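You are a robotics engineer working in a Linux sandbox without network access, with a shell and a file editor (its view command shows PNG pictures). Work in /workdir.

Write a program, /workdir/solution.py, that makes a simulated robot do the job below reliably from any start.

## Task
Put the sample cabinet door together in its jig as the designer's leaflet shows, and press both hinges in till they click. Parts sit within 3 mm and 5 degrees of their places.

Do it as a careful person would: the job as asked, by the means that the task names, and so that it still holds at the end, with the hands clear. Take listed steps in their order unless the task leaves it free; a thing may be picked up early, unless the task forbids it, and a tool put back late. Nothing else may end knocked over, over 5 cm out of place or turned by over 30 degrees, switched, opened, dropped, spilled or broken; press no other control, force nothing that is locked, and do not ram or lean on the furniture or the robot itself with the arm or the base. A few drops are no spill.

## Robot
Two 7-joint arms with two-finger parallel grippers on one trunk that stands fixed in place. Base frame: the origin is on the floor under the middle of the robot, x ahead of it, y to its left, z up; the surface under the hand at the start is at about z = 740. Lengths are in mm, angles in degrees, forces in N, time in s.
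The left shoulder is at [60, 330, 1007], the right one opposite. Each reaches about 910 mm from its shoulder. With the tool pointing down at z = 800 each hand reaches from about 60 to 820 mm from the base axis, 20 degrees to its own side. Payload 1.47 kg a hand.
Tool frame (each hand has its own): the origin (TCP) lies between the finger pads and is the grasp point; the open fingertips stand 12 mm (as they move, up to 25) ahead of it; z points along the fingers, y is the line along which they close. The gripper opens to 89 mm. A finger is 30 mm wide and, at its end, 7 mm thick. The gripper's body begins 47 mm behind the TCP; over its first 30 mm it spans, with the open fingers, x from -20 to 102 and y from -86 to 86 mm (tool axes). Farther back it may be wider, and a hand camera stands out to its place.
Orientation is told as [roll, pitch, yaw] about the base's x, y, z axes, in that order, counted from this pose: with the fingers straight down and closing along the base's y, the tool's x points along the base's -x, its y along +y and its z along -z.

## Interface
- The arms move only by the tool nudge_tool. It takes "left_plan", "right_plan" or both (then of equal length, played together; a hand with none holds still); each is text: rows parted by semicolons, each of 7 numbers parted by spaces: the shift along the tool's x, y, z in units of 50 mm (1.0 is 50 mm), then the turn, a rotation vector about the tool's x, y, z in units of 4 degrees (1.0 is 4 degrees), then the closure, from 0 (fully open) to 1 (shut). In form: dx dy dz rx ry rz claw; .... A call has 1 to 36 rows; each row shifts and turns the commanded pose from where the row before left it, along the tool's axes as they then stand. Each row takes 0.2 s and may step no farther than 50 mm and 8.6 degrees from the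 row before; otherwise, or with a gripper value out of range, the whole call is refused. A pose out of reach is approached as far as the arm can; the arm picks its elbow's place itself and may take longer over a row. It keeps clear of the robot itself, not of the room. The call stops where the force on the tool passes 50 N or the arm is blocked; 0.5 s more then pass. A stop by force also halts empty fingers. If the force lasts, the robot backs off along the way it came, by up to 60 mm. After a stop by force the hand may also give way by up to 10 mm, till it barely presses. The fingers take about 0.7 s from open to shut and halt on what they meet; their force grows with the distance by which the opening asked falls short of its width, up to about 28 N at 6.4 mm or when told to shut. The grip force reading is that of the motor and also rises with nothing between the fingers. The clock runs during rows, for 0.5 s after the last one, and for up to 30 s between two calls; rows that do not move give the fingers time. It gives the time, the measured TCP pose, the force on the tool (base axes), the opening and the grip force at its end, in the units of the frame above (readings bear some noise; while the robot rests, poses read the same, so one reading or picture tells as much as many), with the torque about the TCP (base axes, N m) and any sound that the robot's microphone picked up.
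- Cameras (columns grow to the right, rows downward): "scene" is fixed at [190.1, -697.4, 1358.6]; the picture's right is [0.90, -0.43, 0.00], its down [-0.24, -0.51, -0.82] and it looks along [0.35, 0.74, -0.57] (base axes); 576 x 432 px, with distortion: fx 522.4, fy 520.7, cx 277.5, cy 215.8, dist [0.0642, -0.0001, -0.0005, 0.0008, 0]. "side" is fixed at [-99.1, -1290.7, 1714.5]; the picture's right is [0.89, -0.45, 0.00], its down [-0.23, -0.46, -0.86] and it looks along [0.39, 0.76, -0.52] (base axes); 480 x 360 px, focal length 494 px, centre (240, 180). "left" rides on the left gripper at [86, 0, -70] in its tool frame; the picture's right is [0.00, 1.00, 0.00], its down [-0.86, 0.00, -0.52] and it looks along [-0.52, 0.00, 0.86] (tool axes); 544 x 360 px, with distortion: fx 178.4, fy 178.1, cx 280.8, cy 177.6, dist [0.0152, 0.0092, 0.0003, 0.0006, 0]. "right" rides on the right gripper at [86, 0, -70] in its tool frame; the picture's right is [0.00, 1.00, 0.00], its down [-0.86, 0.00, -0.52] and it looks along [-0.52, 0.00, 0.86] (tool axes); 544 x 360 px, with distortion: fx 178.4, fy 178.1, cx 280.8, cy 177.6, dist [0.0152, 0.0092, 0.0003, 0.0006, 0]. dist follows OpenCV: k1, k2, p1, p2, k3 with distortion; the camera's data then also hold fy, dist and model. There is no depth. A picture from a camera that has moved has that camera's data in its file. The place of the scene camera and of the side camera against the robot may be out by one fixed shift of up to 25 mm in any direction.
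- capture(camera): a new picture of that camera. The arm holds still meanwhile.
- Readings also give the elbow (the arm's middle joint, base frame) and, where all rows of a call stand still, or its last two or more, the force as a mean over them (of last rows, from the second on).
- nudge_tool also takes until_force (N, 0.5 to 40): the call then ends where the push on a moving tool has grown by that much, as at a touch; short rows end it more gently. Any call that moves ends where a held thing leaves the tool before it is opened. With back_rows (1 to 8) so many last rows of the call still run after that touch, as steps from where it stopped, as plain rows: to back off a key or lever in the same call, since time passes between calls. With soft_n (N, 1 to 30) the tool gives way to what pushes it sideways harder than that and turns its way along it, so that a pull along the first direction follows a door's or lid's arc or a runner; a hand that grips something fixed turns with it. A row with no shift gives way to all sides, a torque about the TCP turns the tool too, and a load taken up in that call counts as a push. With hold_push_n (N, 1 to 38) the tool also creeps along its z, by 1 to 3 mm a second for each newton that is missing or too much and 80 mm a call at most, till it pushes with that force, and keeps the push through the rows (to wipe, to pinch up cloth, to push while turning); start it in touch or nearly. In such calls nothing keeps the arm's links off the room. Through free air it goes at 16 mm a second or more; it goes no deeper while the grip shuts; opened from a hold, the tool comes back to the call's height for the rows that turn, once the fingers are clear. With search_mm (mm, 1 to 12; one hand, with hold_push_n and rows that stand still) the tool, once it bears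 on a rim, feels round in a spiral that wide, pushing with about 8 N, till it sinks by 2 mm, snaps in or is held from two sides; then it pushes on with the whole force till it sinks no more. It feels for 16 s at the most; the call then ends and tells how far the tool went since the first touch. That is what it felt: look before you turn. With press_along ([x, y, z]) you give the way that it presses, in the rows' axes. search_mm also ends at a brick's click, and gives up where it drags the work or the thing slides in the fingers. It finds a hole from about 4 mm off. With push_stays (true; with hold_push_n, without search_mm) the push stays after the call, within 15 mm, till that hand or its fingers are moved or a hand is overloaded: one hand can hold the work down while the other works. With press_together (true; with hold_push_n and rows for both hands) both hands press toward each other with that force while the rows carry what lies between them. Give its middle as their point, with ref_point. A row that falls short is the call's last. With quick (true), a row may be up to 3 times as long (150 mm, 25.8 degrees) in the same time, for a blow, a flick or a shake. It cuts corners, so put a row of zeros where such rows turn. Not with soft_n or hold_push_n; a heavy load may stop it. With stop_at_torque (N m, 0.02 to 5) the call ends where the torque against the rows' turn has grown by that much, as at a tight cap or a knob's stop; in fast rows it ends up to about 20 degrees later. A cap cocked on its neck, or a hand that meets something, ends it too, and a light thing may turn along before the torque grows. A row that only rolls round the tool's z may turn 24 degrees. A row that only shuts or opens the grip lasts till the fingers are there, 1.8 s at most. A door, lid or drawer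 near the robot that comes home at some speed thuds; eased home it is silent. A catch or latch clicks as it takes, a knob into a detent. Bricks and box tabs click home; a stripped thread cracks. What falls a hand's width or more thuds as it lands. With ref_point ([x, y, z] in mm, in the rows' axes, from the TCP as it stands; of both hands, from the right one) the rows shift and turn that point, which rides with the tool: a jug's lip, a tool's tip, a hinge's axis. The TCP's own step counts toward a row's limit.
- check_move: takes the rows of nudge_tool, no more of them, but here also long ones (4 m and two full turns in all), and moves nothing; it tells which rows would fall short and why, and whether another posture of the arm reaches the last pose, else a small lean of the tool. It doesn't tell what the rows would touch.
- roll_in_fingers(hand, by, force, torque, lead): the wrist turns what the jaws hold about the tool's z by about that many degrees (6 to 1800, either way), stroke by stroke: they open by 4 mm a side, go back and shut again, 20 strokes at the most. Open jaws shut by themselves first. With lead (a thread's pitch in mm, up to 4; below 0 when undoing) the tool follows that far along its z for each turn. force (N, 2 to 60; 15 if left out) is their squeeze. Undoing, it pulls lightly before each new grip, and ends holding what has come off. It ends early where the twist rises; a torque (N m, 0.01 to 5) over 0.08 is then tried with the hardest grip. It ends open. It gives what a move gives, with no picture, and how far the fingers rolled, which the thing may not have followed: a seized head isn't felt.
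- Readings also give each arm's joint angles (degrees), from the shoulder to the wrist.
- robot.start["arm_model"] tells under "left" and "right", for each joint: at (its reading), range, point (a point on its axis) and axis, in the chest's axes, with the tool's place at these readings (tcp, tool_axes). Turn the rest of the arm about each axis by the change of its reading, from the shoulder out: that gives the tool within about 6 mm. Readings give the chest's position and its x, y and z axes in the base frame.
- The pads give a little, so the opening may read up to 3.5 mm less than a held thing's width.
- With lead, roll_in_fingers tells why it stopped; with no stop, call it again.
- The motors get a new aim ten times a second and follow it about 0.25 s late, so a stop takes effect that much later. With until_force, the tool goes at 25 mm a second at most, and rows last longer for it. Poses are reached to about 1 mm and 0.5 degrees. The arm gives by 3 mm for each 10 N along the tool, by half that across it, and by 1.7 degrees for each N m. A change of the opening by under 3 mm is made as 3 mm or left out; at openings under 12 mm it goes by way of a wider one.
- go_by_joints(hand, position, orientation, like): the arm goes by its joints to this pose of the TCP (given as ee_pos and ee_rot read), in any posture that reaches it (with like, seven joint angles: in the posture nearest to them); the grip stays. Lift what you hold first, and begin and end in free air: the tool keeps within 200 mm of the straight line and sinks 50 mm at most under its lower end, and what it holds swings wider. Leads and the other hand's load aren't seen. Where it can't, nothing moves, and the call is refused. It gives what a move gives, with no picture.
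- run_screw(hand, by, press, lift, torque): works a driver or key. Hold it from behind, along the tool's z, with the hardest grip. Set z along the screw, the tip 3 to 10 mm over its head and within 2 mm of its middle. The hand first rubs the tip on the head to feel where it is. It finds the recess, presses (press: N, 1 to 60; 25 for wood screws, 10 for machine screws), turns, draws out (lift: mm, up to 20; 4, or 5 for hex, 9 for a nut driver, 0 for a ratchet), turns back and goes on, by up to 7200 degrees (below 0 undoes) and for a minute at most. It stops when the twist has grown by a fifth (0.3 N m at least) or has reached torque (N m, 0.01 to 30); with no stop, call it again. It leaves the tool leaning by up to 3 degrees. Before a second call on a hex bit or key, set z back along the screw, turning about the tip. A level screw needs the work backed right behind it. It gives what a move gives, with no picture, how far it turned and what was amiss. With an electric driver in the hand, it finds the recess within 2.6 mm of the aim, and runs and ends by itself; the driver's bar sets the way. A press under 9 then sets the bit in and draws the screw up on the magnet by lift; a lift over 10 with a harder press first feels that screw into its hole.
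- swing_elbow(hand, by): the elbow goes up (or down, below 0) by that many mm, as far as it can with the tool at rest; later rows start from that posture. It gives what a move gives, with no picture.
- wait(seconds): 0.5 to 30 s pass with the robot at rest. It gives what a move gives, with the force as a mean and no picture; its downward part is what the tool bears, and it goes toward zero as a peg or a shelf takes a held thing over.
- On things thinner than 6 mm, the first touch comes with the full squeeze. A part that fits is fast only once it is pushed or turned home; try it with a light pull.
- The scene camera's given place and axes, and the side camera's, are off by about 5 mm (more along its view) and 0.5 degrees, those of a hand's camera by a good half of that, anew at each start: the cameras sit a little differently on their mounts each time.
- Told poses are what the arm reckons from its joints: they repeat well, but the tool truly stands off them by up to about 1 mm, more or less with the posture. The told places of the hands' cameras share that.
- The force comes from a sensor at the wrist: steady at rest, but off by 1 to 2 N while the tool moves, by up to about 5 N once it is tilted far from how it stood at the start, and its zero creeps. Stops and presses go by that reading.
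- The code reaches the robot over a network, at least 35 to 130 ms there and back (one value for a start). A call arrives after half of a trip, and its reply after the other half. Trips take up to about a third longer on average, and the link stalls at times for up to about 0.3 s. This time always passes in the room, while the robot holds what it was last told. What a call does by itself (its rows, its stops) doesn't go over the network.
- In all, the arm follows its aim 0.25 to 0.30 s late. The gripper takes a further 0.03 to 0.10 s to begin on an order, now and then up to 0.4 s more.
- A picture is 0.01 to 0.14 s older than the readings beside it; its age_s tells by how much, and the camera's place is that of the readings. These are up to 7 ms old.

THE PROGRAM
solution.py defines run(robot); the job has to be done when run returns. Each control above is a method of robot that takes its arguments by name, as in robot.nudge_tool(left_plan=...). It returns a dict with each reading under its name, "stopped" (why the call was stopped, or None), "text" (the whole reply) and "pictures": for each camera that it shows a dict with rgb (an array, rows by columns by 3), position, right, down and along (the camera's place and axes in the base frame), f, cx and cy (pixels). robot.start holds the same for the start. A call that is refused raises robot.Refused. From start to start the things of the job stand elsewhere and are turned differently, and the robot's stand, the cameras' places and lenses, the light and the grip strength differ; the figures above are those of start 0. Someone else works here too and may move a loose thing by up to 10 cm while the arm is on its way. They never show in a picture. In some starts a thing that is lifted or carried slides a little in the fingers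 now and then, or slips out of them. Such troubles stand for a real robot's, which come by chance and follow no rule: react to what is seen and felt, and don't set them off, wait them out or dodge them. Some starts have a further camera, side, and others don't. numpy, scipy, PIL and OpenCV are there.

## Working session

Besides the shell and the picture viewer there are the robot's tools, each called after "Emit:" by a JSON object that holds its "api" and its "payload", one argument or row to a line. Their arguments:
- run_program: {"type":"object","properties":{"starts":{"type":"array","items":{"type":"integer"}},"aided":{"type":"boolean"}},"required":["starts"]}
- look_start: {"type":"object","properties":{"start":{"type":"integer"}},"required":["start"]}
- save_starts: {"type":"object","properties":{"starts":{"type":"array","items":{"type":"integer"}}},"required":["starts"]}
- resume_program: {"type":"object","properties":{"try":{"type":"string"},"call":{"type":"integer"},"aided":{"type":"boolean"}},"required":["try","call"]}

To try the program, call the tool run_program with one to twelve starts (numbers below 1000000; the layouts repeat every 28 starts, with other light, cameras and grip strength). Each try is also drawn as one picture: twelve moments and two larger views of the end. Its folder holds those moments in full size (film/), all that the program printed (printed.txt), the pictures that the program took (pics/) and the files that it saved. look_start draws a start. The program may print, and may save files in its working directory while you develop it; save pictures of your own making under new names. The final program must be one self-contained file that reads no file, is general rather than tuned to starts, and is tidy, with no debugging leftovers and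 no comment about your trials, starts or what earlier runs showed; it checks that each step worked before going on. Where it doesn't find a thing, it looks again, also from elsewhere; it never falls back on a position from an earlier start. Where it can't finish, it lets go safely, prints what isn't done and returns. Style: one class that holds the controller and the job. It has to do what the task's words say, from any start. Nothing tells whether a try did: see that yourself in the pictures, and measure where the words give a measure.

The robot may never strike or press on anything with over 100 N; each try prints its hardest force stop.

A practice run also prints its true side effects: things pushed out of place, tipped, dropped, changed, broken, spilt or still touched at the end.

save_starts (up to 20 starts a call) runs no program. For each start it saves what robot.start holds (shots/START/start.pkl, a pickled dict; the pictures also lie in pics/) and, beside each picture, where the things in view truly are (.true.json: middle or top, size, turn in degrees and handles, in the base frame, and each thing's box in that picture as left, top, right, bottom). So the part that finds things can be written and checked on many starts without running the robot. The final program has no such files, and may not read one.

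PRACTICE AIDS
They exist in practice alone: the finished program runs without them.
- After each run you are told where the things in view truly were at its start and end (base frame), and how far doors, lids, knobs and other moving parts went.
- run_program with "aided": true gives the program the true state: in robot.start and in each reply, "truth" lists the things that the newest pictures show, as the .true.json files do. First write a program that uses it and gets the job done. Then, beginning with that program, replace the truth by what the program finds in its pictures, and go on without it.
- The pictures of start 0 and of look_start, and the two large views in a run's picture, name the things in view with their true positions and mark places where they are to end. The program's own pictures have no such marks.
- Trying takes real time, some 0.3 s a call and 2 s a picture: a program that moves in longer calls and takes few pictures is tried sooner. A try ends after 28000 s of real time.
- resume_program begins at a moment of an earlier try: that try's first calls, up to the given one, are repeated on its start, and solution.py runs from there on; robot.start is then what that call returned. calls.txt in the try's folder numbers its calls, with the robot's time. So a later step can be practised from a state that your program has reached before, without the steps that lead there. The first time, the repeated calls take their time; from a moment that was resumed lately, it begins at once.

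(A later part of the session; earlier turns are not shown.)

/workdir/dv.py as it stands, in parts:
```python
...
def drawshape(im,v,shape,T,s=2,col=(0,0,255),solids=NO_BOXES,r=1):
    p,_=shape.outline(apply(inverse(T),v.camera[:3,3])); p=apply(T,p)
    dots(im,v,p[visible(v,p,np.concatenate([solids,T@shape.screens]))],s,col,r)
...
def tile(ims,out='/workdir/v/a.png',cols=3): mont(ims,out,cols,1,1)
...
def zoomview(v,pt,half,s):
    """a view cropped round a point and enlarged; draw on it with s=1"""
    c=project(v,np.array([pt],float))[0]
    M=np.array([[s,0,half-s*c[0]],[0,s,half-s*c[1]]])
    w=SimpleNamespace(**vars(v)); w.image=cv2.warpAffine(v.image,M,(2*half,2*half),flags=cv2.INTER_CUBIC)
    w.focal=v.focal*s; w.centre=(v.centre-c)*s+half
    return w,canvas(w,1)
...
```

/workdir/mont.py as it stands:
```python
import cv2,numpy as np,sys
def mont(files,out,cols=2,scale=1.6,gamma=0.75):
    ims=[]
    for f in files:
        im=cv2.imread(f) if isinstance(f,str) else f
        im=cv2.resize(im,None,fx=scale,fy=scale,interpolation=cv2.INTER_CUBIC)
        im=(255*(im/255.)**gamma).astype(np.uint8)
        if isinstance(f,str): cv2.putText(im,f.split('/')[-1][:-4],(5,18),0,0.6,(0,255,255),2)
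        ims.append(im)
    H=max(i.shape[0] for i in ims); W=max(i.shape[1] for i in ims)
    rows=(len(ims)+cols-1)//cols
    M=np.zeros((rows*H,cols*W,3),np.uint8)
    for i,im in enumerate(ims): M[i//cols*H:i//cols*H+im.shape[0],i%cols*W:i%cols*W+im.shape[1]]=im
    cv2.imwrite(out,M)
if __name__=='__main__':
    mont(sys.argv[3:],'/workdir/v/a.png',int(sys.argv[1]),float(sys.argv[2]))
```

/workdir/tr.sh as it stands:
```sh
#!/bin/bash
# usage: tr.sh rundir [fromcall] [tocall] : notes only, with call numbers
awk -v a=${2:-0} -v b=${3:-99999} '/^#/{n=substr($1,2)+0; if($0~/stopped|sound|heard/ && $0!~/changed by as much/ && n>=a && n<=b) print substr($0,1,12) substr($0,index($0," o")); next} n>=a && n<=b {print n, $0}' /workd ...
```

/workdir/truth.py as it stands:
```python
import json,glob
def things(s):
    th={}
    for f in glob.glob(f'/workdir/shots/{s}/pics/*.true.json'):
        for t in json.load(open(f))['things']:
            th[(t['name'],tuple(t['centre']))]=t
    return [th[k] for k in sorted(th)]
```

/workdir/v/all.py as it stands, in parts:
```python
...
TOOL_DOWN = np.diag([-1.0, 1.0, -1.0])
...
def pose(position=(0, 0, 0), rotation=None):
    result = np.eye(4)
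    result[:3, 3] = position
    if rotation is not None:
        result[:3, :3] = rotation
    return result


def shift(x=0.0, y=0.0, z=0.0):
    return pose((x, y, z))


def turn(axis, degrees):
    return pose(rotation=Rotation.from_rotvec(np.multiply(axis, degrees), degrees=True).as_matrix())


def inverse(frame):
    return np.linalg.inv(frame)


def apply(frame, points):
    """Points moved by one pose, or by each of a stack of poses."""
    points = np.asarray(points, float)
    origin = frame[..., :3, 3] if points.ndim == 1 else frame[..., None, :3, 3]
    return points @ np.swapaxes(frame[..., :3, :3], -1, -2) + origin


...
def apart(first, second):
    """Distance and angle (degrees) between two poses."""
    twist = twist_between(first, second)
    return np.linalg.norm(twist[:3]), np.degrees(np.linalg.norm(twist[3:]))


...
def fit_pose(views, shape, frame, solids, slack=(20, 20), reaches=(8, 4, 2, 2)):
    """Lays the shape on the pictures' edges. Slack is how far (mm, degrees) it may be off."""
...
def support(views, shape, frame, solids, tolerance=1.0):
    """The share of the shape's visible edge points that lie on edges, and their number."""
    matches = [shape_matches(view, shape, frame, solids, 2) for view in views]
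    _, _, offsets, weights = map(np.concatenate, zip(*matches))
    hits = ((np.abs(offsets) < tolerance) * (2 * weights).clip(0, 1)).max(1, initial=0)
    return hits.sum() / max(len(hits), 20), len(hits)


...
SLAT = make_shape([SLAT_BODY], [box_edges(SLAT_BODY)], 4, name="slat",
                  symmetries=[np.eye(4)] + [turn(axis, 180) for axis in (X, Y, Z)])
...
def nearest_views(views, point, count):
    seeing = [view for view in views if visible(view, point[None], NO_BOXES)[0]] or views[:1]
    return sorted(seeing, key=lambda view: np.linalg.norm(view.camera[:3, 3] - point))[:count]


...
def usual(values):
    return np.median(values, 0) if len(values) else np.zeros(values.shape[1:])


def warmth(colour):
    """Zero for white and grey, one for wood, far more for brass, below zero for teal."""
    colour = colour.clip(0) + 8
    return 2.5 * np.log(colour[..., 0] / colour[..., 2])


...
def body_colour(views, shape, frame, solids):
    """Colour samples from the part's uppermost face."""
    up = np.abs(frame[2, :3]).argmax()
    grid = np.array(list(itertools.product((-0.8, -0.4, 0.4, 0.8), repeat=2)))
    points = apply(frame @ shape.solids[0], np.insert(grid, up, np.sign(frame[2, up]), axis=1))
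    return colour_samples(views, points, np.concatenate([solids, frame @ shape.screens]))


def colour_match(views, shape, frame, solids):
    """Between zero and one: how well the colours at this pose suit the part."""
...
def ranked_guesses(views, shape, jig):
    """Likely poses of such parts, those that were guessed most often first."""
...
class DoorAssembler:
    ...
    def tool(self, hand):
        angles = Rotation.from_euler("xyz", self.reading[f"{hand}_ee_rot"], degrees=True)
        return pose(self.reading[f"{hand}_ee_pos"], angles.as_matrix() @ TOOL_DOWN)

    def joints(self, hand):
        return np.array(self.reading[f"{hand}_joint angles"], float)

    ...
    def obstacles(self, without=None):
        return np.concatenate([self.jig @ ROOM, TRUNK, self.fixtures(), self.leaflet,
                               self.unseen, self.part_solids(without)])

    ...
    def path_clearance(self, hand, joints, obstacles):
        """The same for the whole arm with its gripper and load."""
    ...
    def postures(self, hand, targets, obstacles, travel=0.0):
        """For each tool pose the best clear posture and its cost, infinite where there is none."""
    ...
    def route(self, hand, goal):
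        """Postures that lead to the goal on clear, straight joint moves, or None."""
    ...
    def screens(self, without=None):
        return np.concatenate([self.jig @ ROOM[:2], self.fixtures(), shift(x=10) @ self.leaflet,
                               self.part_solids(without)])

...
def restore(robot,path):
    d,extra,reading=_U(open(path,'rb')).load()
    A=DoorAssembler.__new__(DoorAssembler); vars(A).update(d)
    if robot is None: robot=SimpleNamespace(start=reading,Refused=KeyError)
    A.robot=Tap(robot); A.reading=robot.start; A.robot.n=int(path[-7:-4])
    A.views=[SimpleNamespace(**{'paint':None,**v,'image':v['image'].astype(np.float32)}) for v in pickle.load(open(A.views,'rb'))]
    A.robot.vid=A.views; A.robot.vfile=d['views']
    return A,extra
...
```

```bash
cd /workdir && grep -E '^#(4[4-9]|5[0-6]|12[2-9]) ' runs/022_start19/trace.txt | cut -c1-260; echo; grep -E '^#(33[6-9]|340|40[3-9]|41[0-3]) ' runs/022_start21/trace.txt | cut -c1-260;  grep -E '^#(55[0-4]|63[4-7]) ' runs/022_start21/trace.txt | cut -c1-200; cd runs; python3 ../mont.py 2 0.6 022_start19/n051_examine.jpg 022_start19/n048_examine.jpg 022_start21/n551_pick.jpg 022_start21/n553_pick.jpg 022_start21/n635_pick.jpg 022_start21/n338_pick.jpg
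```

```text
#44 capture right
#45 t96/137 go_by right  p[726.4, -65.5, 839.8] F[0.3, -0.2, 0.1] M[-0.01, -0.01, 0.01] o88.7 [  8  41  11  99 -40   1 -97] dq 1
#46 capture right
#47 t98/138 go_by right  p[865.0, -86.7, 862.5] F[-0.3, -0.1, 0.3] M[-0.04, -0.07, -0.02] o88.7 [ 14  63   5  54   4  23 -48] dq 1
#48 capture right
#49 t100/141 go_by right  p[665.4, -110.9, 867.1] F[-0.1, 0.0, -0.1] M[0.01, -0.01, 0.0] o88.7 [ 15  39   6  78  -5  62 -98] dq 2
#50 t101/142 go_by right  p[666.5, -111.3, 806.6] F[0.0, 0.1, -0.2] M[-0.01, -0.01, -0.01] o88.7 [ 15  44   6  80  -6  56 -97] dq 2
#51 capture right
#52 t124/177 nudge right  p[665.5, -111.8, 807.0] F[-2.3, 0.0, 1.2] M[-0.05, 0.05, -1.0] o40.9
#53 t125/180 nudge right  p[668.3, -110.9, 846.6] F[3.1, 2.6, -5.3] M[-0.2, -0.1, -1.28] o39.7
#54 t127/183 go_by right  p[675.1, -103.0, 846.5] F[0.0, 0.3, -2.5] M[-0.02, -0.05, -0.06] o27.3 [ 17  44   4  73  -2  63 -79] dq 94 stopped (right hand): the held thing left the tool; the commanded pose is now the measured one
#55 t128/185 nudge right  p[675.2, -102.8, 903.6] F[-0.1, 0.4, 0.0] M[-0.05, -0.02, 0.0] o26.0
#56 t130/185 nudge right  p[675.2, -102.8, 903.5] F[0.0, 0.3, -0.1] M[-0.03, 0.0, 0.0] o88.7
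#122 t277/365 nudge right {'until_force': 6} p[512.8, -217.5, 787.8] F[0.1, 0.5, -0.3] M[-0.08, -0.01, -0.01] o13.9
#123 capture right
#124 t278/367 nudge right {'until_force': 6} p[513.0, -217.5, 782.4] F[0.1, 0.4, -0.2] M[-0.07, -0.01, -0.01] o13.9
#125 t279/368 nudge right  p[512.9, -217.6, 806.1] F[0.0, 0.1, -0.5] M[-0.02, -0.03, 0.0] o13.9
#126 t282/371 go_by right  p[640.7, -141.0, 885.3] F[0.1, 0.2, -0.4] M[-0.03, -0.01, -0.03] o13.9 [ 18  21   0 109   0  33 -39] dq 1
#127 t283/372 go_by right  p[733.2, -63.6, 980.3] F[0.2, 0.1, -0.4] M[-0.02, 0.0, -0.04] o13.9 [ 23  31   0  83 -14  38 -16] dq 1
#128 t285/375 go_by right  p[744.0, -29.4, 839.0] F[0.1, 0.2, -0.4] M[-0.03, 0.0, -0.02] o13.9 [25 60 -1 49 -1 61 14] dq 1
#129 t293/382 nudge right {'until_force': 3} p[744.7, -28.8, 778.1] F[0.5, 0.5, 0.4] M[-0.05, 0.02, -0.03] o13.9 stopped in row 33 (right hand): the force on the tool changed by as much as was asked; the commanded pose now lies on the row's line, as far along 

#336 capture left
#337 t528/670 nudge left {'until_force': 6} p[540.0, 390.0, 831.5] F[-0.1, -0.3, 0.4] M[0.03, -0.02, -0.01] o20.1
#338 capture left
#339 t530/673 nudge left {'until_force': 6} p[541.5, 391.4, 808.6] F[2.7, 2.2, -0.2] M[-0.11, 0.18, 0.22] o20.1 stopped in row 8 (left hand): the force on the tool changed by as much as was asked (hand on the other arm); the commanded pose now lies on the row'
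#340 t533/674 nudge left  p[539.4, 388.9, 929.7] F[0.1, -0.1, 0.1] M[0.02, 0.0, -0.01] o20.1
#403 capture left
#404 t694/879 nudge left {'until_force': 6} p[539.0, 382.2, 793.6] F[-0.2, -0.3, 0.3] M[0.04, -0.03, 0.0] o19.8
#405 t695/879 nudge left  p[539.4, 383.0, 793.8] F[0.1, -0.2, 0.3] M[-0.01, -0.03, 0.01] o8.0
#406 t698/882 nudge left {'until_force': 12} p[540.0, 382.0, 853.9] F[0.0, -0.2, -0.4] M[0.01, -0.01, -0.01] o8.0
#407 t699/883 nudge left  p[539.9, 382.0, 853.6] F[0.0, -0.3, -0.4] M[0.03, -0.01, 0.0] o8.0
#408 t701/886 nudge left  p[539.9, 382.0, 853.7] F[0.0, -0.2, -0.4] M[0.01, -0.02, -0.01] o8.0
#409 t702/887 nudge left  p[539.9, 382.0, 853.7] F[0.0, -0.2, -0.4] M[0.02, -0.01, 0.0] o8.0
#410 t703/888 go_by left  p[539.7, 383.5, 854.8] F[0.0, -0.3, -0.3] M[0.04, -0.01, -0.01] o8.0 [-13  12   3 121  12  49  72] dq 1
#411 t709/894 nudge left {'until_force': 3} p[540.0, 382.3, 800.9] F[0.0, -0.4, 1.0] M[-0.04, -0.03, -0.01] o8.0 stopped in row 30 (left hand): the force on the tool changed by as much as was asked; the commanded pose now lies on the row's line, as far along a
#412 t710/895 nudge left  p[538.7, 382.7, 800.8] F[0.0, -0.3, 0.1] M[0.04, -0.01, -0.01] o20.1
#413 t712/896 nudge left  p[539.8, 390.9, 848.2] F[0.0, -0.2, 0.1] M[0.02, -0.02, -0.01] o20.1
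#550 t949/1170 go_by right  p[534.8, -23.8, 857.3] F[-0.2, -0.2, 0.5] M[0.0, 0.01, 0.02] o44.5 [  42   20   -6  114  -16   38 -116] dq 1
#551 capture right
#552 t952/1173 nudge right {'until_force': 6} p[546.2, -29.3, 818.6] F[0.3, -0.4, 0.3] M[0.03, 0.07, 0.03] o44.5
#553 capture right
#554 t955/1175 nudge right  p[521.7, -22.3, 911.4] F[-0.2, -0.3, 0.4] M[0.03, -0.01, 0.03] o44.5
#634 t1146/1429 nudge right {'until_force': 6} p[537.8, 14.1, 796.4] F[-0.3, -0.6, 0.3] M[0.04, 0.03, 0.08] o55.5
#635 capture right
#636 t1148/1432 nudge right {'until_force': 6} p[566.3, 11.5, 780.9] F[-0.4, -0.5, 0.9] M[0.01, 0.07, 0.04] o55.5 stopped in row 11 (right hand): the force on the tool changed by as much as was asked;
#637 t1152/1434 nudge right  p[498.1, 15.9, 897.9] F[0.0, -0.3, 0.4] M[0.02, 0.07, 0.04] o55.5
```

View /workdir/v/a.png

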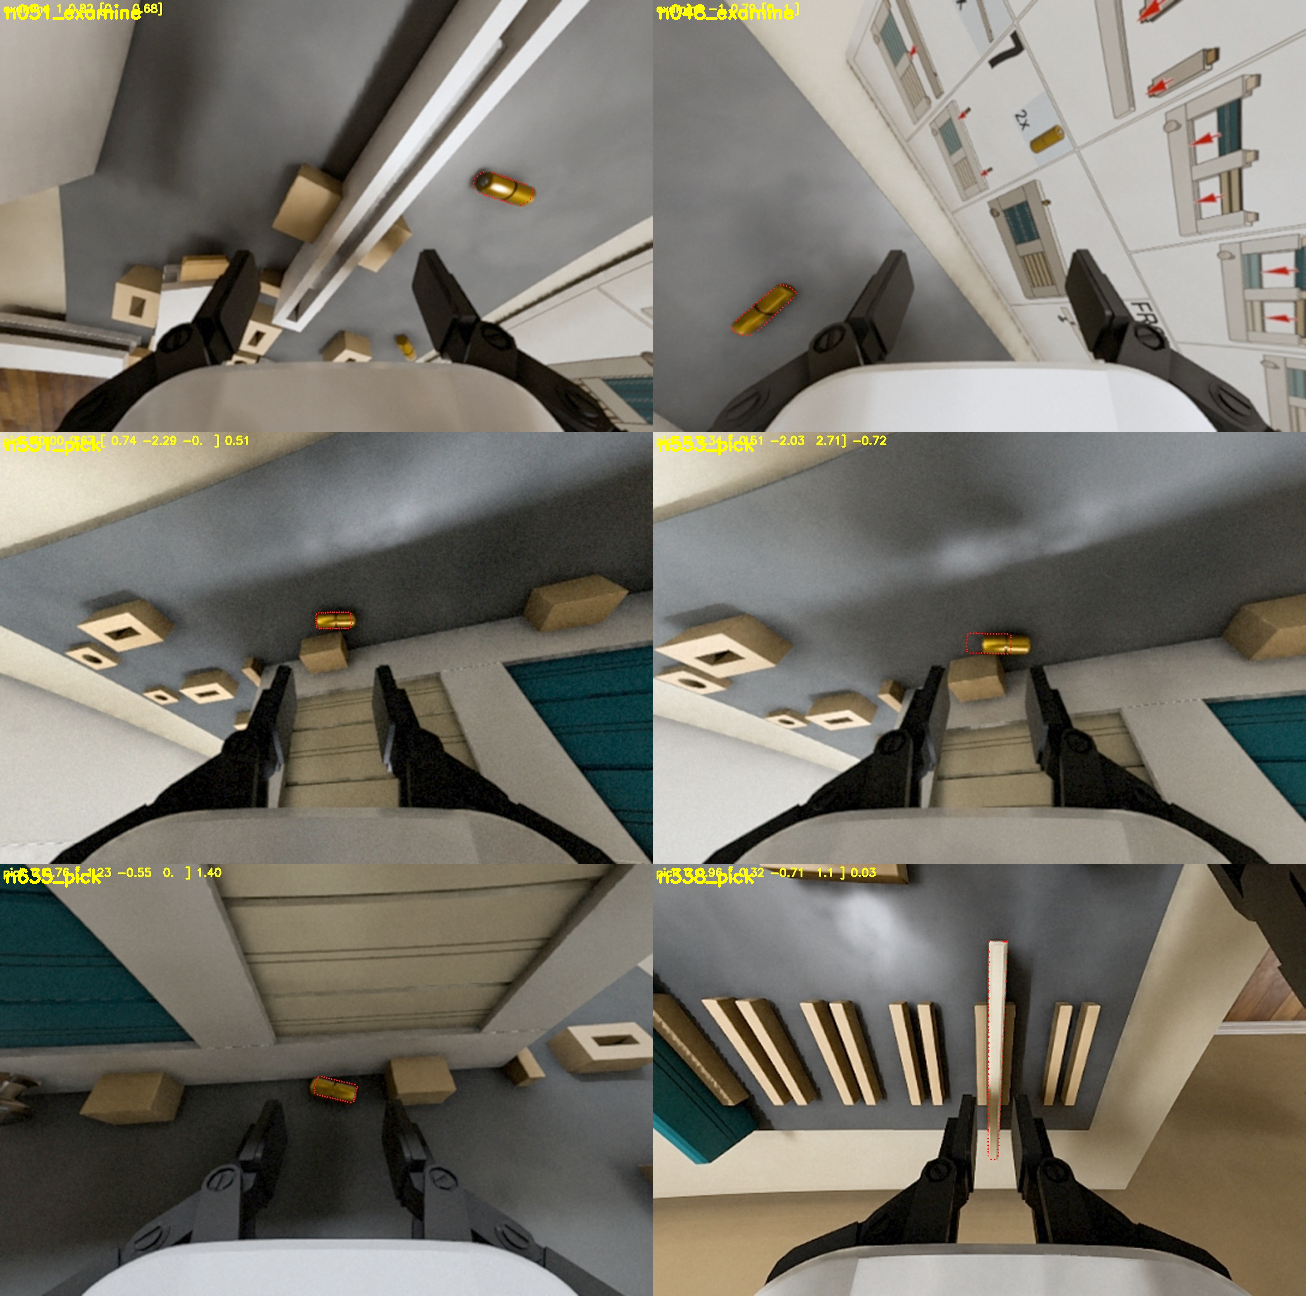

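```bash
cd /workdir && W=170 ./tr.sh 022_start19 266 | grep -v -E 'stock|checkpoint|in seat|grip1|early' | awk '!/feel/ || NR%6==0' | head -60; W=170 ./tr.sh 022_start21 300 332 | grep -v feel; grep -E '^#(31[0-9]|32[0-2]) ' runs/022_start21/trace.txt | cut -c1-200; cd runs; python3 ../mont.py 2 0.6 022_start19/n220_sight.jpg 022_start19/n222_sight.jpg 022_start19/n238_grip1.jpg 022_start19/n262_grip2.jpg
```

```text
274 feel 10.99 17.85 [-3.2 -2. 8.7] [-4. -4.] False
283 feel 8 17.57 [0.9 -2.2 10.4] [-1.6 -4. ] False
285 left 17.57
293 SETBACK
322 jig moved [-0.1 0.32 -0.01 -0. -0. 0. ] [0.69 0.69]
322 plan right rail the middle rail 2.67 [1.96 0. 0.7 ] 0 45.00 [0.87 -0. -0.5 -13.08 -0. -23.96] [1.9 4.17]
328 pick 40.00 0.87 [-0.19 -0.52 -0.24] 0.16
330 pick 0 0.87 [-0.11 -0.37 -0.48] 0.15
338 sight 0.79 303 [0.44 -0.43 0.03] -0.06
340 sight 0.73 606 [0.33 -0.19 0.09] -0.05
343 feel 13.70 17.55 [-1.3 -1. 5.7] [0. 0.] False
352 feel 13.22 17.66 [-1.8 -1.3 7. ] [-2.14 -1.15] False
361 feel 13.33 17.82 [2.3 -1. 4.5] [-2.56 -1.61] False
370 feel 13.32 17.52 [0.3 -1.2 6. ] [-0.29 -3.53] False
380 grip2 0.63 [0.01 -0.07 -0.54 0.08 -0. -0.02] T[0.8 -0.5 0.9] tilt 179/0
383 feel 13.27 17.64 [-1.1 -1.8 7.6] [0.34 -4. ] False
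392 feel 15.71 17.93 [-2.6 0.2 2.1] [-0.32 -4. ] False
401 feel 13.37 18.11 [3.5 -1.1 4.4] [-3.2 -4. ] False
405 left 17.75
413 SETBACK
442 jig moved [-0.01 -0.11 -0.06 0. 0. -0. ] [0.69 0.69]
442 plan right rail the middle rail 2.66 [1.96 0. 0.7 ] 0 45.00 [0.87 -0. -0.5 -13.08 -0. -23.96] [1.9 17.06]
448 pick 40.00 0.88 [-0.11 -0.46 -0.65] 0.54
450 pick 0 0.85 [-0.09 -0.27 -0.69] 0.54
458 sight 0.76 302 [0.29 -0.2 0.1 ] 0.03
460 sight 0.73 609 [0.35 -0.31 0.09] -0.00
467 feel 8 17.47 [-1.7 -0.8 9.6] [-1.78 -1.47] False
476 feel 8 17.60 [-1.4 -0.9 9.1] [-4. -3.25] False
485 feel 8 17.41 [0.9 -2.1 7.9] [-1.6 -4. ] False
494 feel 8 17.69 [-0.6 -2.2 9.5] [-1.36 -4. ] False
502 grip2 0.74 [-0.01 0.03 -0.58 0.06 0.03 -0.03] T[0.6 -0.4 1. ] tilt 180/0
507 feel 8 17.54 [-2.4 -3. 10.1] [-0.07 -4. ] False
516 feel 10.89 17.60 [-2.2 -2.5 7.4] [-3.27 -4. ] False
525 feel 13.27 18.35 [7.4 1. 2.1] [-3.2 -3.37] False
529 left 17.67
537 SETBACK
566 jig moved [-0.17 0.03 0.1 0. 0. -0. ] [0.69 0.69]
566 plan right rail the middle rail 2.67 [1.96 0. 0.7 ] 0 45.00 [0.87 -0. -0.5 -13.08 -0. -23.96] [1.9 17.94]
572 pick 40.00 0.88 [-0.07 -0.19 -0.22] 0.09
574 pick 0 0.86 [-0.12 -0.21 -0.61] 0.10
582 sight 0.78 299 [0.37 -0.25 -0.16] -0.00
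584 sight 0.75 604 [0.37 -0.03 -0.04] -0.01
594 feel 13.23 17.87 [-2.8 -0.9 6.3] [-2.65 -1.4 ] False
603 feel 11.16 17.66 [1.5 -1.5 6.8] [-2.57 -2.48] False
612 feel 11.00 17.53 [-0.7 -2.1 8.6] [-1.77 -4. ] False
621 grip2 0.74 [-0.16 -0.13 -0.36 0.1 -0.04 0.13] T[0.4 -0.1 0.9] tilt 180/0
626 feel 8 9.06 [1.4 -0.9 2. ] [-1.59 -4. ] False
635 feel 4.73 9.16 [-3.4 -2.5 5.5] [-2.64 -4. ] False
644 feel 2.22 9.50 [2.1 -1.7 6.8] [-2.4 -4. ] False
647 left 9.62
650 plan right rail the right end rail 3.13 [2.29 0.11 0.73] 0 45.00 [0.87 0. 0.5 -18.48 0. -11.71] [0. -5.28]
654 pick 40.00 0.90 [-0.48 -0.06 -0.15] -0.06
656 pick 0 0.92 [-0.16 -0.06 -0.48] -0.09
662 sight 0.88 295 [-0.43 0.2 -0.22] 0.02
664 sight 0.87 608 [-0.36 0.07 -0.26] 0.05
668 feel 16.00 24.58 [0.1 -0.4 6.5] [-1.47 -0.8 ] False
677 grip2 0.84 [0.05 0.16 -1.16 -0.03 -0.39 0.2 ] T[0. -0.6 0.2] tilt 1/1
681 feel 17.95 25.58 [-0.9 -0.5 6.4] [-2.66 -1.22] False
691 grip2 0.83 [0.01 -0.13 0.99 -0.08 -0.38 0.08] T[0.3 0.4 1.2] tilt 0/1
694 feel 21.21 25.05 [2.9 0.2 0.2] [-3.2 -1.22] False
301 left -1.13
304 seated 0.97
304 == checkpoint 304 ['the cream slat of row 2']
304 plan left slat the cream slat of row 2 2.58 [2. 0. 0.58] 0 8.00 [-0. -0.17 -0.98 -0. 4.32 24.49] [-1. -1.]
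307 pick 40.00 0.97 [0.14 -0.32 0.44] -0.04
309 pick 0 0.97 [0.13 -0.68 0.86] -0.08
315 grip1 0.86 [-0.06 0.88 0.08 0.03 -0.02 0.15] T[0.3 -1. -0.5] tilt 0/0
315 sight 0.82 51 [-0.34 0.97 0.04] -0.03
317 grip1 0.83 [-0.06 -0.45 0.07 0.02 -0.03 0.16] T[0.9 1.1 -0.8] tilt 0/0
317 sight 0.88 110 [-0.31 1.18 0.1 ] -0.03
329 left -0.79
332 seated 0.97
332 == checkpoint 332 ['the teal slat of row 3', 'the cream slat of row 3']
332 plan left slat the cream slat of row 3 2.17 [1.86 0.01 0.29] 0 8.00 [-0. -0. -1. -0. 12.17 21.27] [-1. -1.]
#310 t486/625 nudge left {'until_force': 6} p[647.0, 383.6, 793.5] F[0.0, -0.3, 0.2] M[0.04, -0.02, 0.0] o20.1
#311 t487/626 nudge left  p[647.0, 383.6, 793.7] F[0.0, -0.3, 0.4] M[0.05, -0.03, -0.01] o8.0
#312 t490/629 nudge left {'until_force': 12} p[646.9, 384.8, 853.6] F[-0.2, -0.3, -0.3] M[0.04, -0.05, -0.01] o8.0
#313 t491/630 go_by left  p[647.1, 396.3, 922.8] F[0.1, -0.2, -0.3] M[0.03, 0.0, -0.02] o8.0 [ -11   26    2   89   10   66 -104] dq 0
#314 t493/633 go_by left  p[615.8, -14.7, 993.9] F[-0.1, -0.2, -0.1] M[0.02, -0.03, 0.0] o8.0 [ 17  35  19  67  -3  74 -57] dq 1
#315 capture left
#316 t496/636 nudge left {'until_force': 6} p[615.1, -14.4, 974.2] F[-0.2, -0.2, 0.0] M[0.03, -0.04, -0.01] o8.0
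#317 capture left
#318 t497/638 nudge left {'until_force': 6} p[615.0, -14.1, 968.3] F[-0.1, -0.3, 0.0] M[0.03, -0.03, -0.01] o8.0
#319 t500/640 nudge left {'until_force': 10.0} p[614.6, -14.9, 944.2] F[0.0, -0.3, -0.1] M[0.02, -0.02, -0.01] o8.0
#320 t501/642 nudge left {'until_force': 10.0} p[614.9, -14.1, 941.7] F[0.0, -0.3, 0.1] M[0.05, -0.01, -0.02] o8.0
#321 t502/643 nudge left {'until_force': 10.0} p[614.8, -14.5, 939.8] F[-0.1, -0.2, 0.0] M[0.02, -0.01, -0.02] o8.0
#322 t505/647 nudge left {'until_force': 10.0} p[614.9, -14.8, 914.5] F[0.0, -0.3, -0.1] M[0.03, -0.01, -0.01] o8.0
```

View /workdir/v/a.png

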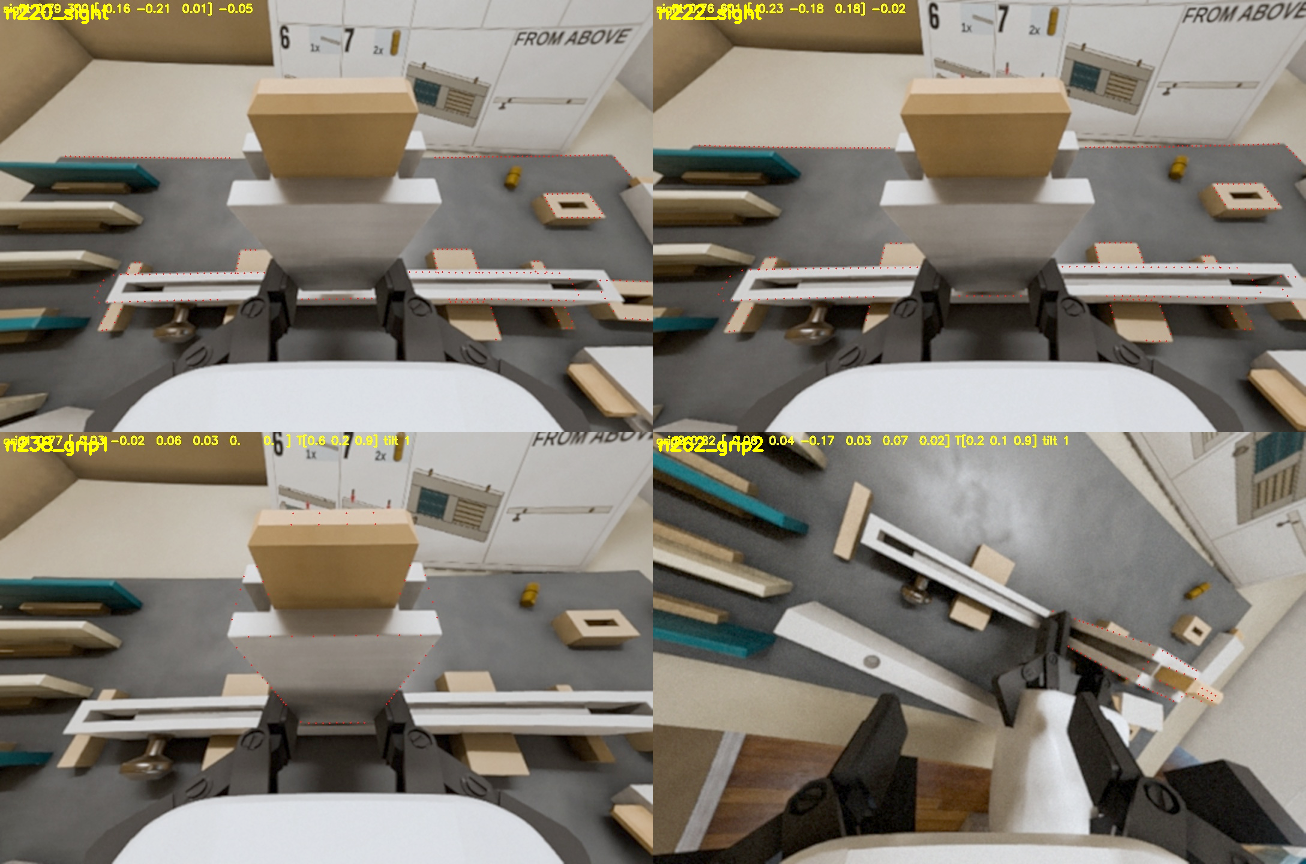

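```bash
cd /workdir && awk '/^#/{n=substr($1,2)+0} n<335' runs/022_start21/trace.txt | grep -n -E 'right|refused|grip2' | tail -12 | cut -c1-200; W=170 ./tr.sh 022_start21 215 262 | grep -v feel;  W=170 ./tr.sh 022_start4 358 | grep -v -E 'checkpoint|in seat|stock|jig moved|sight|pick ' | awk '!/feel/ || NR%9==0' | head -50
```

```text
217:#155 t244/305 nudge right {'until_force': 14.0} p[598.5, 247.1, 847.7] F[0.4, 0.3, 0.0] M[-0.04, 0.03, -0.06] o45.2
219:#156 t245/307 nudge right {'until_force': 14.0} p[598.2, 247.1, 844.5] F[0.1, -0.3, -0.1] M[-0.05, 0.12, -0.02] o45.2
221:#157 t246/308 nudge right {'until_force': 14.0} p[598.5, 247.1, 842.7] F[0.3, 0.1, -0.3] M[-0.04, 0.08, -0.03] o45.2
223:#158 t247/309 nudge right {'until_force': 14.0} p[598.4, 246.9, 839.2] F[0.3, -0.2, -0.3] M[0.0, 0.08, 0.02] o45.2
225:#159 t248/310 nudge right {'until_force': 14.0} p[598.6, 246.8, 837.2] F[0.2, 0.2, -0.5] M[-0.03, 0.06, -0.04] o45.2
227:#160 t248/312 nudge right {'until_force': 14.0} p[598.0, 247.1, 834.9] F[0.6, -0.5, -0.3] M[-0.02, 0.02, -0.01] o45.2
229:#161 t250/313 nudge right {'until_force': 14.0} p[598.3, 247.1, 832.0] F[0.5, -0.3, -0.2] M[0.02, 0.08, 0.03] o45.2
231:#162 t250/314 nudge right {'until_force': 14.0} p[598.4, 247.1, 831.5] F[-0.2, -1.3, 2.0] M[0.03, 0.08, 0.04] o45.2
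233:#163 t252/316 nudge right {'until_force': 14.0} p[598.3, 247.0, 831.5] F[0.8, 0.3, 4.0] M[-0.05, 0.07, 0.04] o45.2
236:#164 t253/318 nudge right  p[598.3, 246.8, 831.1] F[0.4, -0.2, 0.5] M[0.0, 0.11, 0.02] o57.4
237:#165 t255/319 nudge right  p[550.2, 246.2, 857.9] F[0.2, 0.1, 0.2] M[-0.02, 0.05, -0.02] o57.4
238:#166 capture right
225 grip1 0.05 [0. 0. 0. -0. 0. 0.] T[0.1 0.5 -4.1] tilt 2/0
231 grip1 0.05 [-0. 0. -0. 0. 0. 0.] T[0.4 0.6 -4.9] tilt 2/0
238 grip1 0.05 [0. 0. 0. -0. -0. -0.] T[0.5 0.6 -4.6] tilt 3/0
244 grip1 0.05 [0. 0. 0. -0. -0. 0.] T[0. 0.2 -4.3] tilt 2/0
249 grip1 0.05 [-0. 0. 0. -0. -0. -0.] T[0.4 -0.1 -3.6] tilt 2/0
258 grip1 0.05 [0. 0. 0. 0. -0. -0.] T[-0. -0.3 -3.9] tilt 1/0
359 grip1 0.71 [0.1 -0. -0.03 -0.01 0.02 -0.05] T[0.3 1.2 -3.8] tilt 0/0
366 grip1 0.71 [0.04 -0. -0.03 -0.01 0.01 -0.04] T[0.4 0.9 -3.2] tilt 0/0
370 feel -1.07 3.43 [-0.2 -1.5 3.4] [0.73 0.66] False
373 grip1 0.80 [0.17 -0. -0.04 -0.02 0.03 -0.08] T[-0.5 0. -3.2] tilt 1/0
380 grip1 0.71 [0.1 -0. -0.02 -0.01 0.02 -0.05] T[0.3 0.4 -2.9] tilt 0/0
383 feel -0.97 3.33 [-1.6 0.4 4. ] [1.71 0.14] False
387 grip1 0.56 [0.09 -0. -0.02 -0.01 0.02 -0.07] T[0.1 0.4 -2.9] tilt 1/0
390 left 3.53
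396 press 9.72 9.32 [0. 0. 0.]
397 press 6.72 6.32 [-0.3 0.3 -0.1]
398 press 3.72 3.22 [-0.1 0.3 0.2]
399 press 0.72 0.22 [0. 0.1 0.2]
400 press -2.28 -0.18 [-0.3 0.8 2.9]
401 press -5.28 -0.68 [-0.5 1.4 6.4]
402 press -8.28 -0.78 [-0.5 1.2 10.3]
403 pressed -0.78
403 plan left slat the teal slat of row 3 1.88 [1.47 0.18 0.22] 0 8.00 [-0. -0. -1. -0. 0. 21.27] [2. 2.]
416 grip1 0.51 [-0.04 0.25 -0.12 -0.06 -0.01 -0.02] T[0.1 1. -1. ] tilt 0/0
418 grip1 0.44 [-0.06 0.26 -0.1 -0.06 -0.01 -0.02] T[0.2 0.6 -0.7] tilt 0/0
420 feel 33.00 33.29 [-0.3 -0.3 -0.1] [0. 0.] False
427 left 0.99
430 seated 0.92
430 plan left slat the cream slat of row 3 14.85 [3.13 11.19 0.53] 0 8.00 [0. 0.64 -0.77 0. -28.15 26.25] [-1. -1.]
434 left inf
434 SETBACK
520 early hinge 7.74 7.62
520 plan
520 SETBACK
604 early hinge 7.74 7.62
604 plan
604 SETBACK
687 early hinge 7.77 7.65
687 plan
687 SETBACK
724 early slat 12.69 12.69
724 early hinge 7.69 7.57
724 plan left slat the cream slat of row 3 12.69 [2.83 3.1 6.77] 20 40.00 [-0.94 0.34 0. 20.54 16.13 0. ] [-1. -1.]
731 left inf
731 SETBACK
```

```bash
cd /workdir && awk '/^#/{n=substr($1,2)+0} n<440 && n>300' runs/022_start4/trace.txt | grep -E 'right|refused|grip2' | tail -6 | cut -c1-200; cat > t5.py <<'E'
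exec(open('dv.py').read())
for f in ('runs/022_start21/ck166.pkl','runs/022_start4/ck430.pkl'):
    A,_=restore(None,f); hand='right'; print(A.working,A.joints('right'),A.tool('right')[:3,3],A.joints('left'),A.tool('left')[:3,3])
    sign=A.arms[hand].sign; ob=A.obstacles()
    T=[shift(x, -y * sign, 1080) @ turn(Z, -yaw * sign) @ pose(rotation=TOOL_DOWN) for x, y in ((300, 300), (330, 260)) for yaw in range(45, 320, 45)]
    q,c=A.postures(hand,T,ob,travel=1.0); print(c, A.path_clearance(hand,q,ob), A.path_clearance(hand,A.joints(hand)[None],ob))
    for i in np.argsort(c)[:2]:
        t0=time.time(); r=A.route(hand,q[i]); print(q[i].round(),r and len(r),time.time()-t0)
E
python3 t5.py
```

```text
right [ 54.9  51.8   7.7  73.7 -80.5  52.2 111.6] [550.2 246.2 857.9] [  6.2 -39.2   5.6 132.1   3.7  86.9 145.4] [ 330.1  259.7 1079.6]
[2.33 1.89 1.44 1.   0.98 0.98 0.98 2.29 1.83 1.38 0.94 0.91 0.91 0.92] [40. 40. 40. 40. 40. 40. 40. 40. 40. 40. 40. 40. 40. 40.] [29.22]
[ 15. -39.   0. 132.  -0.  87. 105.] None 1.2852580547332764
[ 15. -39.   0. 132.  -0.  87.  60.] None 1.2607967853546143
left [ 15.3 -39.   -0.6 132.1  -0.4  86.8 105. ] [ 330.2 -260.2 1079.6] [ 21.1   7.    5.1 109.2  -0.9  63.7 -63.2] [514.9 108.7 962.8]
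[2.27 1.82 1.37 0.92 0.47 0.08 0.33 2.22 1.77 1.32 0.87 0.42 0.   0.41] [40. 40. 40. 40. 40. 40. 40. 40. 40. 40. 40. 40. 40. 40.] [40.]
[ 15. -39.  -1. 132.  -0.  87. 105.] 1 0.0059816837310791016
[  7. -46.   0. 136.  -0.  90.  97.] 1 0.00606989860534668
```

```bash
cd /workdir && grep -E '^#(43[0-6]|72[4-9]|73[01]) ' runs/022_start4/trace.txt | cut -c1-250;  W=250 ./tr.sh 022_start4 430 760 | grep -E 'stock|pick' | cut -c1-200; cat > t5.py <<'E'
exec(open('dv.py').read())
for f in ('runs/022_start4/ck430.pkl','runs/022_start4/ck520.pkl'):
    A,_=restore(None,f)
    for p in A.parts: print(p.shape.name,apply(inverse(A.jig),p.pose[:3,3]),p.seat and p.seat.name)
    print(inverse(A.jig)@A.leaflet[0])
E
python3 t5.py
```

```text
#430 capture left
#431 t705/945 nudge left  p[515.0, 108.7, 962.5] F[0.0, 0.3, 0.4] M[-0.05, -0.02, 0.0] o26.9
#432 t707/946 go_by left  p[635.3, 136.7, 962.5] F[0.1, 0.5, 0.1] M[-0.07, -0.01, 0.0] o26.9 [ 15  26   3  83   3  69 -32] dq 0
#433 t708/947 go_by left  p[731.2, 197.2, 938.8] F[-0.2, 0.3, 0.1] M[-0.05, -0.05, 0.01] o26.9 [ 9 45  0 58  8 74 -2] dq 1
#434 capture left
#435 t710/948 nudge left  p[731.2, 196.1, 939.7] F[-0.2, 0.2, 0.3] M[-0.03, -0.05, 0.01] o88.5
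#436 t713/951 go_by left  p[522.9, 84.5, 1059.2] F[0.0, 0.5, 0.5] M[-0.08, -0.01, 0.01] o88.5 [  27    9    1   91    0   80 -122] dq 1
#724 capture right
#725 t1277/1601 go_by right  p[330.4, -259.8, 1079.8] F[0.4, -0.6, -0.3] M[0.07, 0.08, -0.01] o88.9 [ 14 -39   1 132   0  87 104] dq 1
#726 t1278/1602 nudge left  p[329.9, 260.1, 1080.1] F[-0.2, 0.4, 0.7] M[-0.07, -0.04, -0.01] o52.5
#727 t1280/1604 go_by left  p[505.8, 288.4, 1047.5] F[0.3, 0.0, 1.7] M[-0.01, 0.11, -0.01] o52.5 [ 12 -19  -3 129 -10  54  65] dq 1
#728 t1282/1605 go_by left  p[638.3, 302.0, 1001.9] F[1.3, -0.2, 2.2] M[-0.02, 0.33, 0.02] o52.5 [ 12   0  -9 126 -21  20  27] dq 1
#729 t1284/1606 go_by left  p[706.2, 281.3, 938.3] F[1.5, -0.6, 2.1] M[0.08, 0.32, 0.03] o52.5 [ 12  20 -14 123 -32 -14 -12] dq 1
#730 t1285/1607 go_by left  p[694.5, 238.4, 860.4] F[1.6, -1.3, 1.1] M[0.18, 0.17, 0.06] o52.5 [ 12  39 -19 120 -42 -47 -51] dq 1
#731 capture left
434 pick 40.00 0.09 [-0.11 -0.57 0.19] -0.90
475 stock [('hinge stile', ([395., 20., 772.]), ([0., 0.])), ('hinge', ([599., -40., 756.]), ([0., 0.])), ('hinge', ([408., -382., 747.]), ([1.18, -1.12]))]
520 stock [('hinge stile', ([395., 20., 772.]), ([0., 0.])), ('hinge', ([599., -41., 756.]), ([0., 0.])), ('hinge', ([408., -381., 747.]), ([1.18, -1.12]))]
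560 stock [('hinge stile', ([395., 20., 772.]), ([0., 0.])), ('hinge', ([599., -40., 756.]), ([0., 0.])), ('hinge', ([408., -382., 747.]), ([1.18, -1.12]))]
604 stock [('hinge stile', ([395., 20., 772.]), ([0., 0.])), ('hinge', ([599., -40., 756.]), ([0., 0.])), ('hinge', ([408., -381., 747.]), ([1.18, -1.12]))]
642 stock [('hinge stile', ([395., 20., 772.]), ([0., 0.])), ('hinge', ([599., -41., 756.]), ([0., 0.])), ('hinge', ([408., -381., 747.]), ([1.18, -1.12]))]
687 stock [('hinge stile', ([395., 20., 773.]), ([0., 0.])), ('hinge', ([600., -41., 756.]), ([0., 0.])), ('hinge', ([408., -381., 747.]), ([1.18, -1.12]))]
724 stock [('hinge stile', ([395., 20., 772.]), ([0., 0.])), ('slat', ([761., 185., 817.]), ([-1., -1.])), ('hinge', ([599., -41., 756.]), ([0., 0.])), ('hinge', ([408., -382., 747.]), ([1.18, -1.12])
731 pick 40.00 0.45 [1. -1.97 2.01] 0.20
slat [ 0.   88.75 57.  ] the teal slat of row 1
rail [ 0.   0.  98.5] the middle rail
rail [  0.  177.5  98.5] the left end rail
rail [   0.  -177.5   98.5] the right end rail
hinge stile [-120.26    0.04   23.11] None
slat [  0.    88.75 137.  ] the teal slat of row 3
slat [  0.   -88.75  57.  ] the cream slat of row 1
slat [ 0.   88.75 97.  ] the teal slat of row 2
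slat [  0.   -88.75  97.  ] the cream slat of row 2
slat [235.97 156.57  73.99] None
hinge [ 83.8  -60.39   7.  ] None
hinge [-107.32 -402.31   -2.  ] None
[[  1.72   0.55  79.73 338.73]
 [ -0.   210.    -0.31  11.62]
 [ -1.03   0.16 132.92 122.85]
 [  0.     0.     0.     1.  ]]
slat [ 0.   88.75 57.  ] the teal slat of row 1
rail [ 0.   0.  98.5] the middle rail
rail [  0.  177.5  98.5] the left end rail
rail [   0.  -177.5   98.5] the right end rail
slat [  0.    88.75 137.  ] the teal slat of row 3
slat [  0.   -88.75  57.  ] the cream slat of row 1
slat [ 0.   88.75 97.  ] the teal slat of row 2
slat [  0.   -88.75  97.  ] the cream slat of row 2
hinge stile [-120.37    0.06   22.76] None
hinge [ 83.45 -60.56   7.  ] None
hinge [-107.53 -401.37   -2.  ] None
[[  1.72   0.46  79.63 338.48]
 [ -0.   210.    -0.27  11.67]
 [ -1.03   0.15 132.98 123.21]
 [  0.     0.     0.     1.  ]]
```

```bash
cd /workdir && W=400 ./tr.sh 022_start4 0 290 | grep -E 'stock|SETBACK|plan|pick|left inf' | sed 's/(\[[-0-9., ]*\]))/)/g' | cut -c1-330 | head -30; cat > t5.py <<'E'
exec(open('dv.py').read())
A,_=restore(None,'runs/022_start4/ck520.pkl')
T=shift(601,341,769); so=A.screens(); V=nearest_views(A.views,T[:3,3],6)
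F=fit_pose(V,SLAT,T,so,(2,2)); print(F[:3,3],support(A.views,SLAT,F,so),colour_match(A.views,SLAT,F,so))
b=body_colour(A.views,SLAT,F,so); print(usual(warmth(b)),usual(b))
ims=[]
for v in V:
    w,im=zoomview(v,T[:3,3],200,2); drawshape(im,w,SLAT,F,1); ims.append(im)
tile(ims)
G=ranked_guesses(A.views,SLAT,A.jig); print(len(G),[(i,apart(g,F)[0].round()) for i,g in enumerate(G) if apart(g,F)[0]<40])
E
python3 t5.py
```

```text
27 stock [('hinge stile', ([395., 20., 772.]), ), ('slat', ([385., 330., 768.]), ), ('slat', ([439., 330., 768.]), ), ('slat', ([493., 330., 768.]), ), ('slat', ([547., 330., 768.]), ), ('slat', ([601., 330., 768.]), ), ('slat', ([655., 330., 769.]), ), ('rail', ([679., -41., 760.]), ), ('rail', ([686., -243.
35 plan right rail the left end rail 2.34 [1.79 0.02 0.53] 0 45.00 [1. -0. 0. -14.42 -0. 17.83] [0.38 -0.63]
40 pick 40.00 0.96 [0.35 0.59 -0.13] 0.07
42 pick 0 0.95 [0.28 0.46 -0.23] 0.01
73 plan right rail the middle rail 3.48 [2.29 0.45 0.74] 0 45.00 [0.87 -0. -0.5 -18.48 -0. 11.71] [2.64 1.14]
77 pick 40.00 0.91 [-0.03 -0.76 0.03] 0.23
79 pick 0 0.92 [0.08 -0.09 -0.46] 0.10
101 plan right rail the right end rail 3.64 [2.03 0.2 1.41] 0 45.00 [0.98 -0. -0.17 -17.66 -0. 4.07] [0. 2.01]
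105 pick 40.00 0.96 [-0.14 0.23 0.14] 0.04
107 pick 0 0.94 [-0.04 0.31 0.11] 0.03
135 plan left slat the teal slat of row 1 4.96 [3.88 0. 1.07] 0 8.00 [0. 0.34 -0.94 0. 27.99 26.97] [1. 1.]
144 pick 40.00 0.92 [-0. 1.52 0.98] -0.06
146 pick 0 0.90 [-0.27 -1.85 -0.83] 0.11
170 plan left slat the cream slat of row 1 5.02 [3.88 0.01 1.12] 0 8.00 [0. 0.34 -0.94 0. 27.99 26.97] [-1. -1.]
173 pick 40.00 0.97 [0.22 -0.56 0.31] -0.03
175 pick 0 0.94 [0.3 -0.44 0.11] -0.02
178 left inf
180 SETBACK
220 stock [('hinge stile', ([395., 20., 772.]), ), ('slat', ([385., 330., 768.]), ), ('slat', ([439., 330., 768.]), ), ('slat', ([493., 330., 767.]), ), ('slat', ([547., 330., 768.]), ), ('slat', ([751., 177., 823.]), ), ('hinge', ([599., -40., 756.]), ), ('hinge', ([408., -382., 747.]), )]
220 plan right slat the cream slat of row 1 9.56 [2.75 0.45 6.37] 50 8.00 [-0. 0.5 -0.87 -0. -12.44 28.74] [-2. -2.]
224 pick 40.00 0.97 [0.45 -0.23 -0.08] -0.29
226 pick 0 0.95 [0.34 -1.03 0.6 ] -0.17
271 plan left slat the teal slat of row 2 1.82 [1.47 0.21 0.14] 0 8.00 [0. -0. -1. 0. 0. 21.27] [2. 2.]
276 pick 40.00 0.86 [-0.15 -0.61 0.02] -0.29
278 pick 0 0.93 [-0.28 -0.29 0.82] -0.21
[600.84 341.03 768.61] (0.8975008989714466, 864) 1.0
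0.5103932623898293 [186.28 174.96 150.72]
150 [(142, 27.0)]
```

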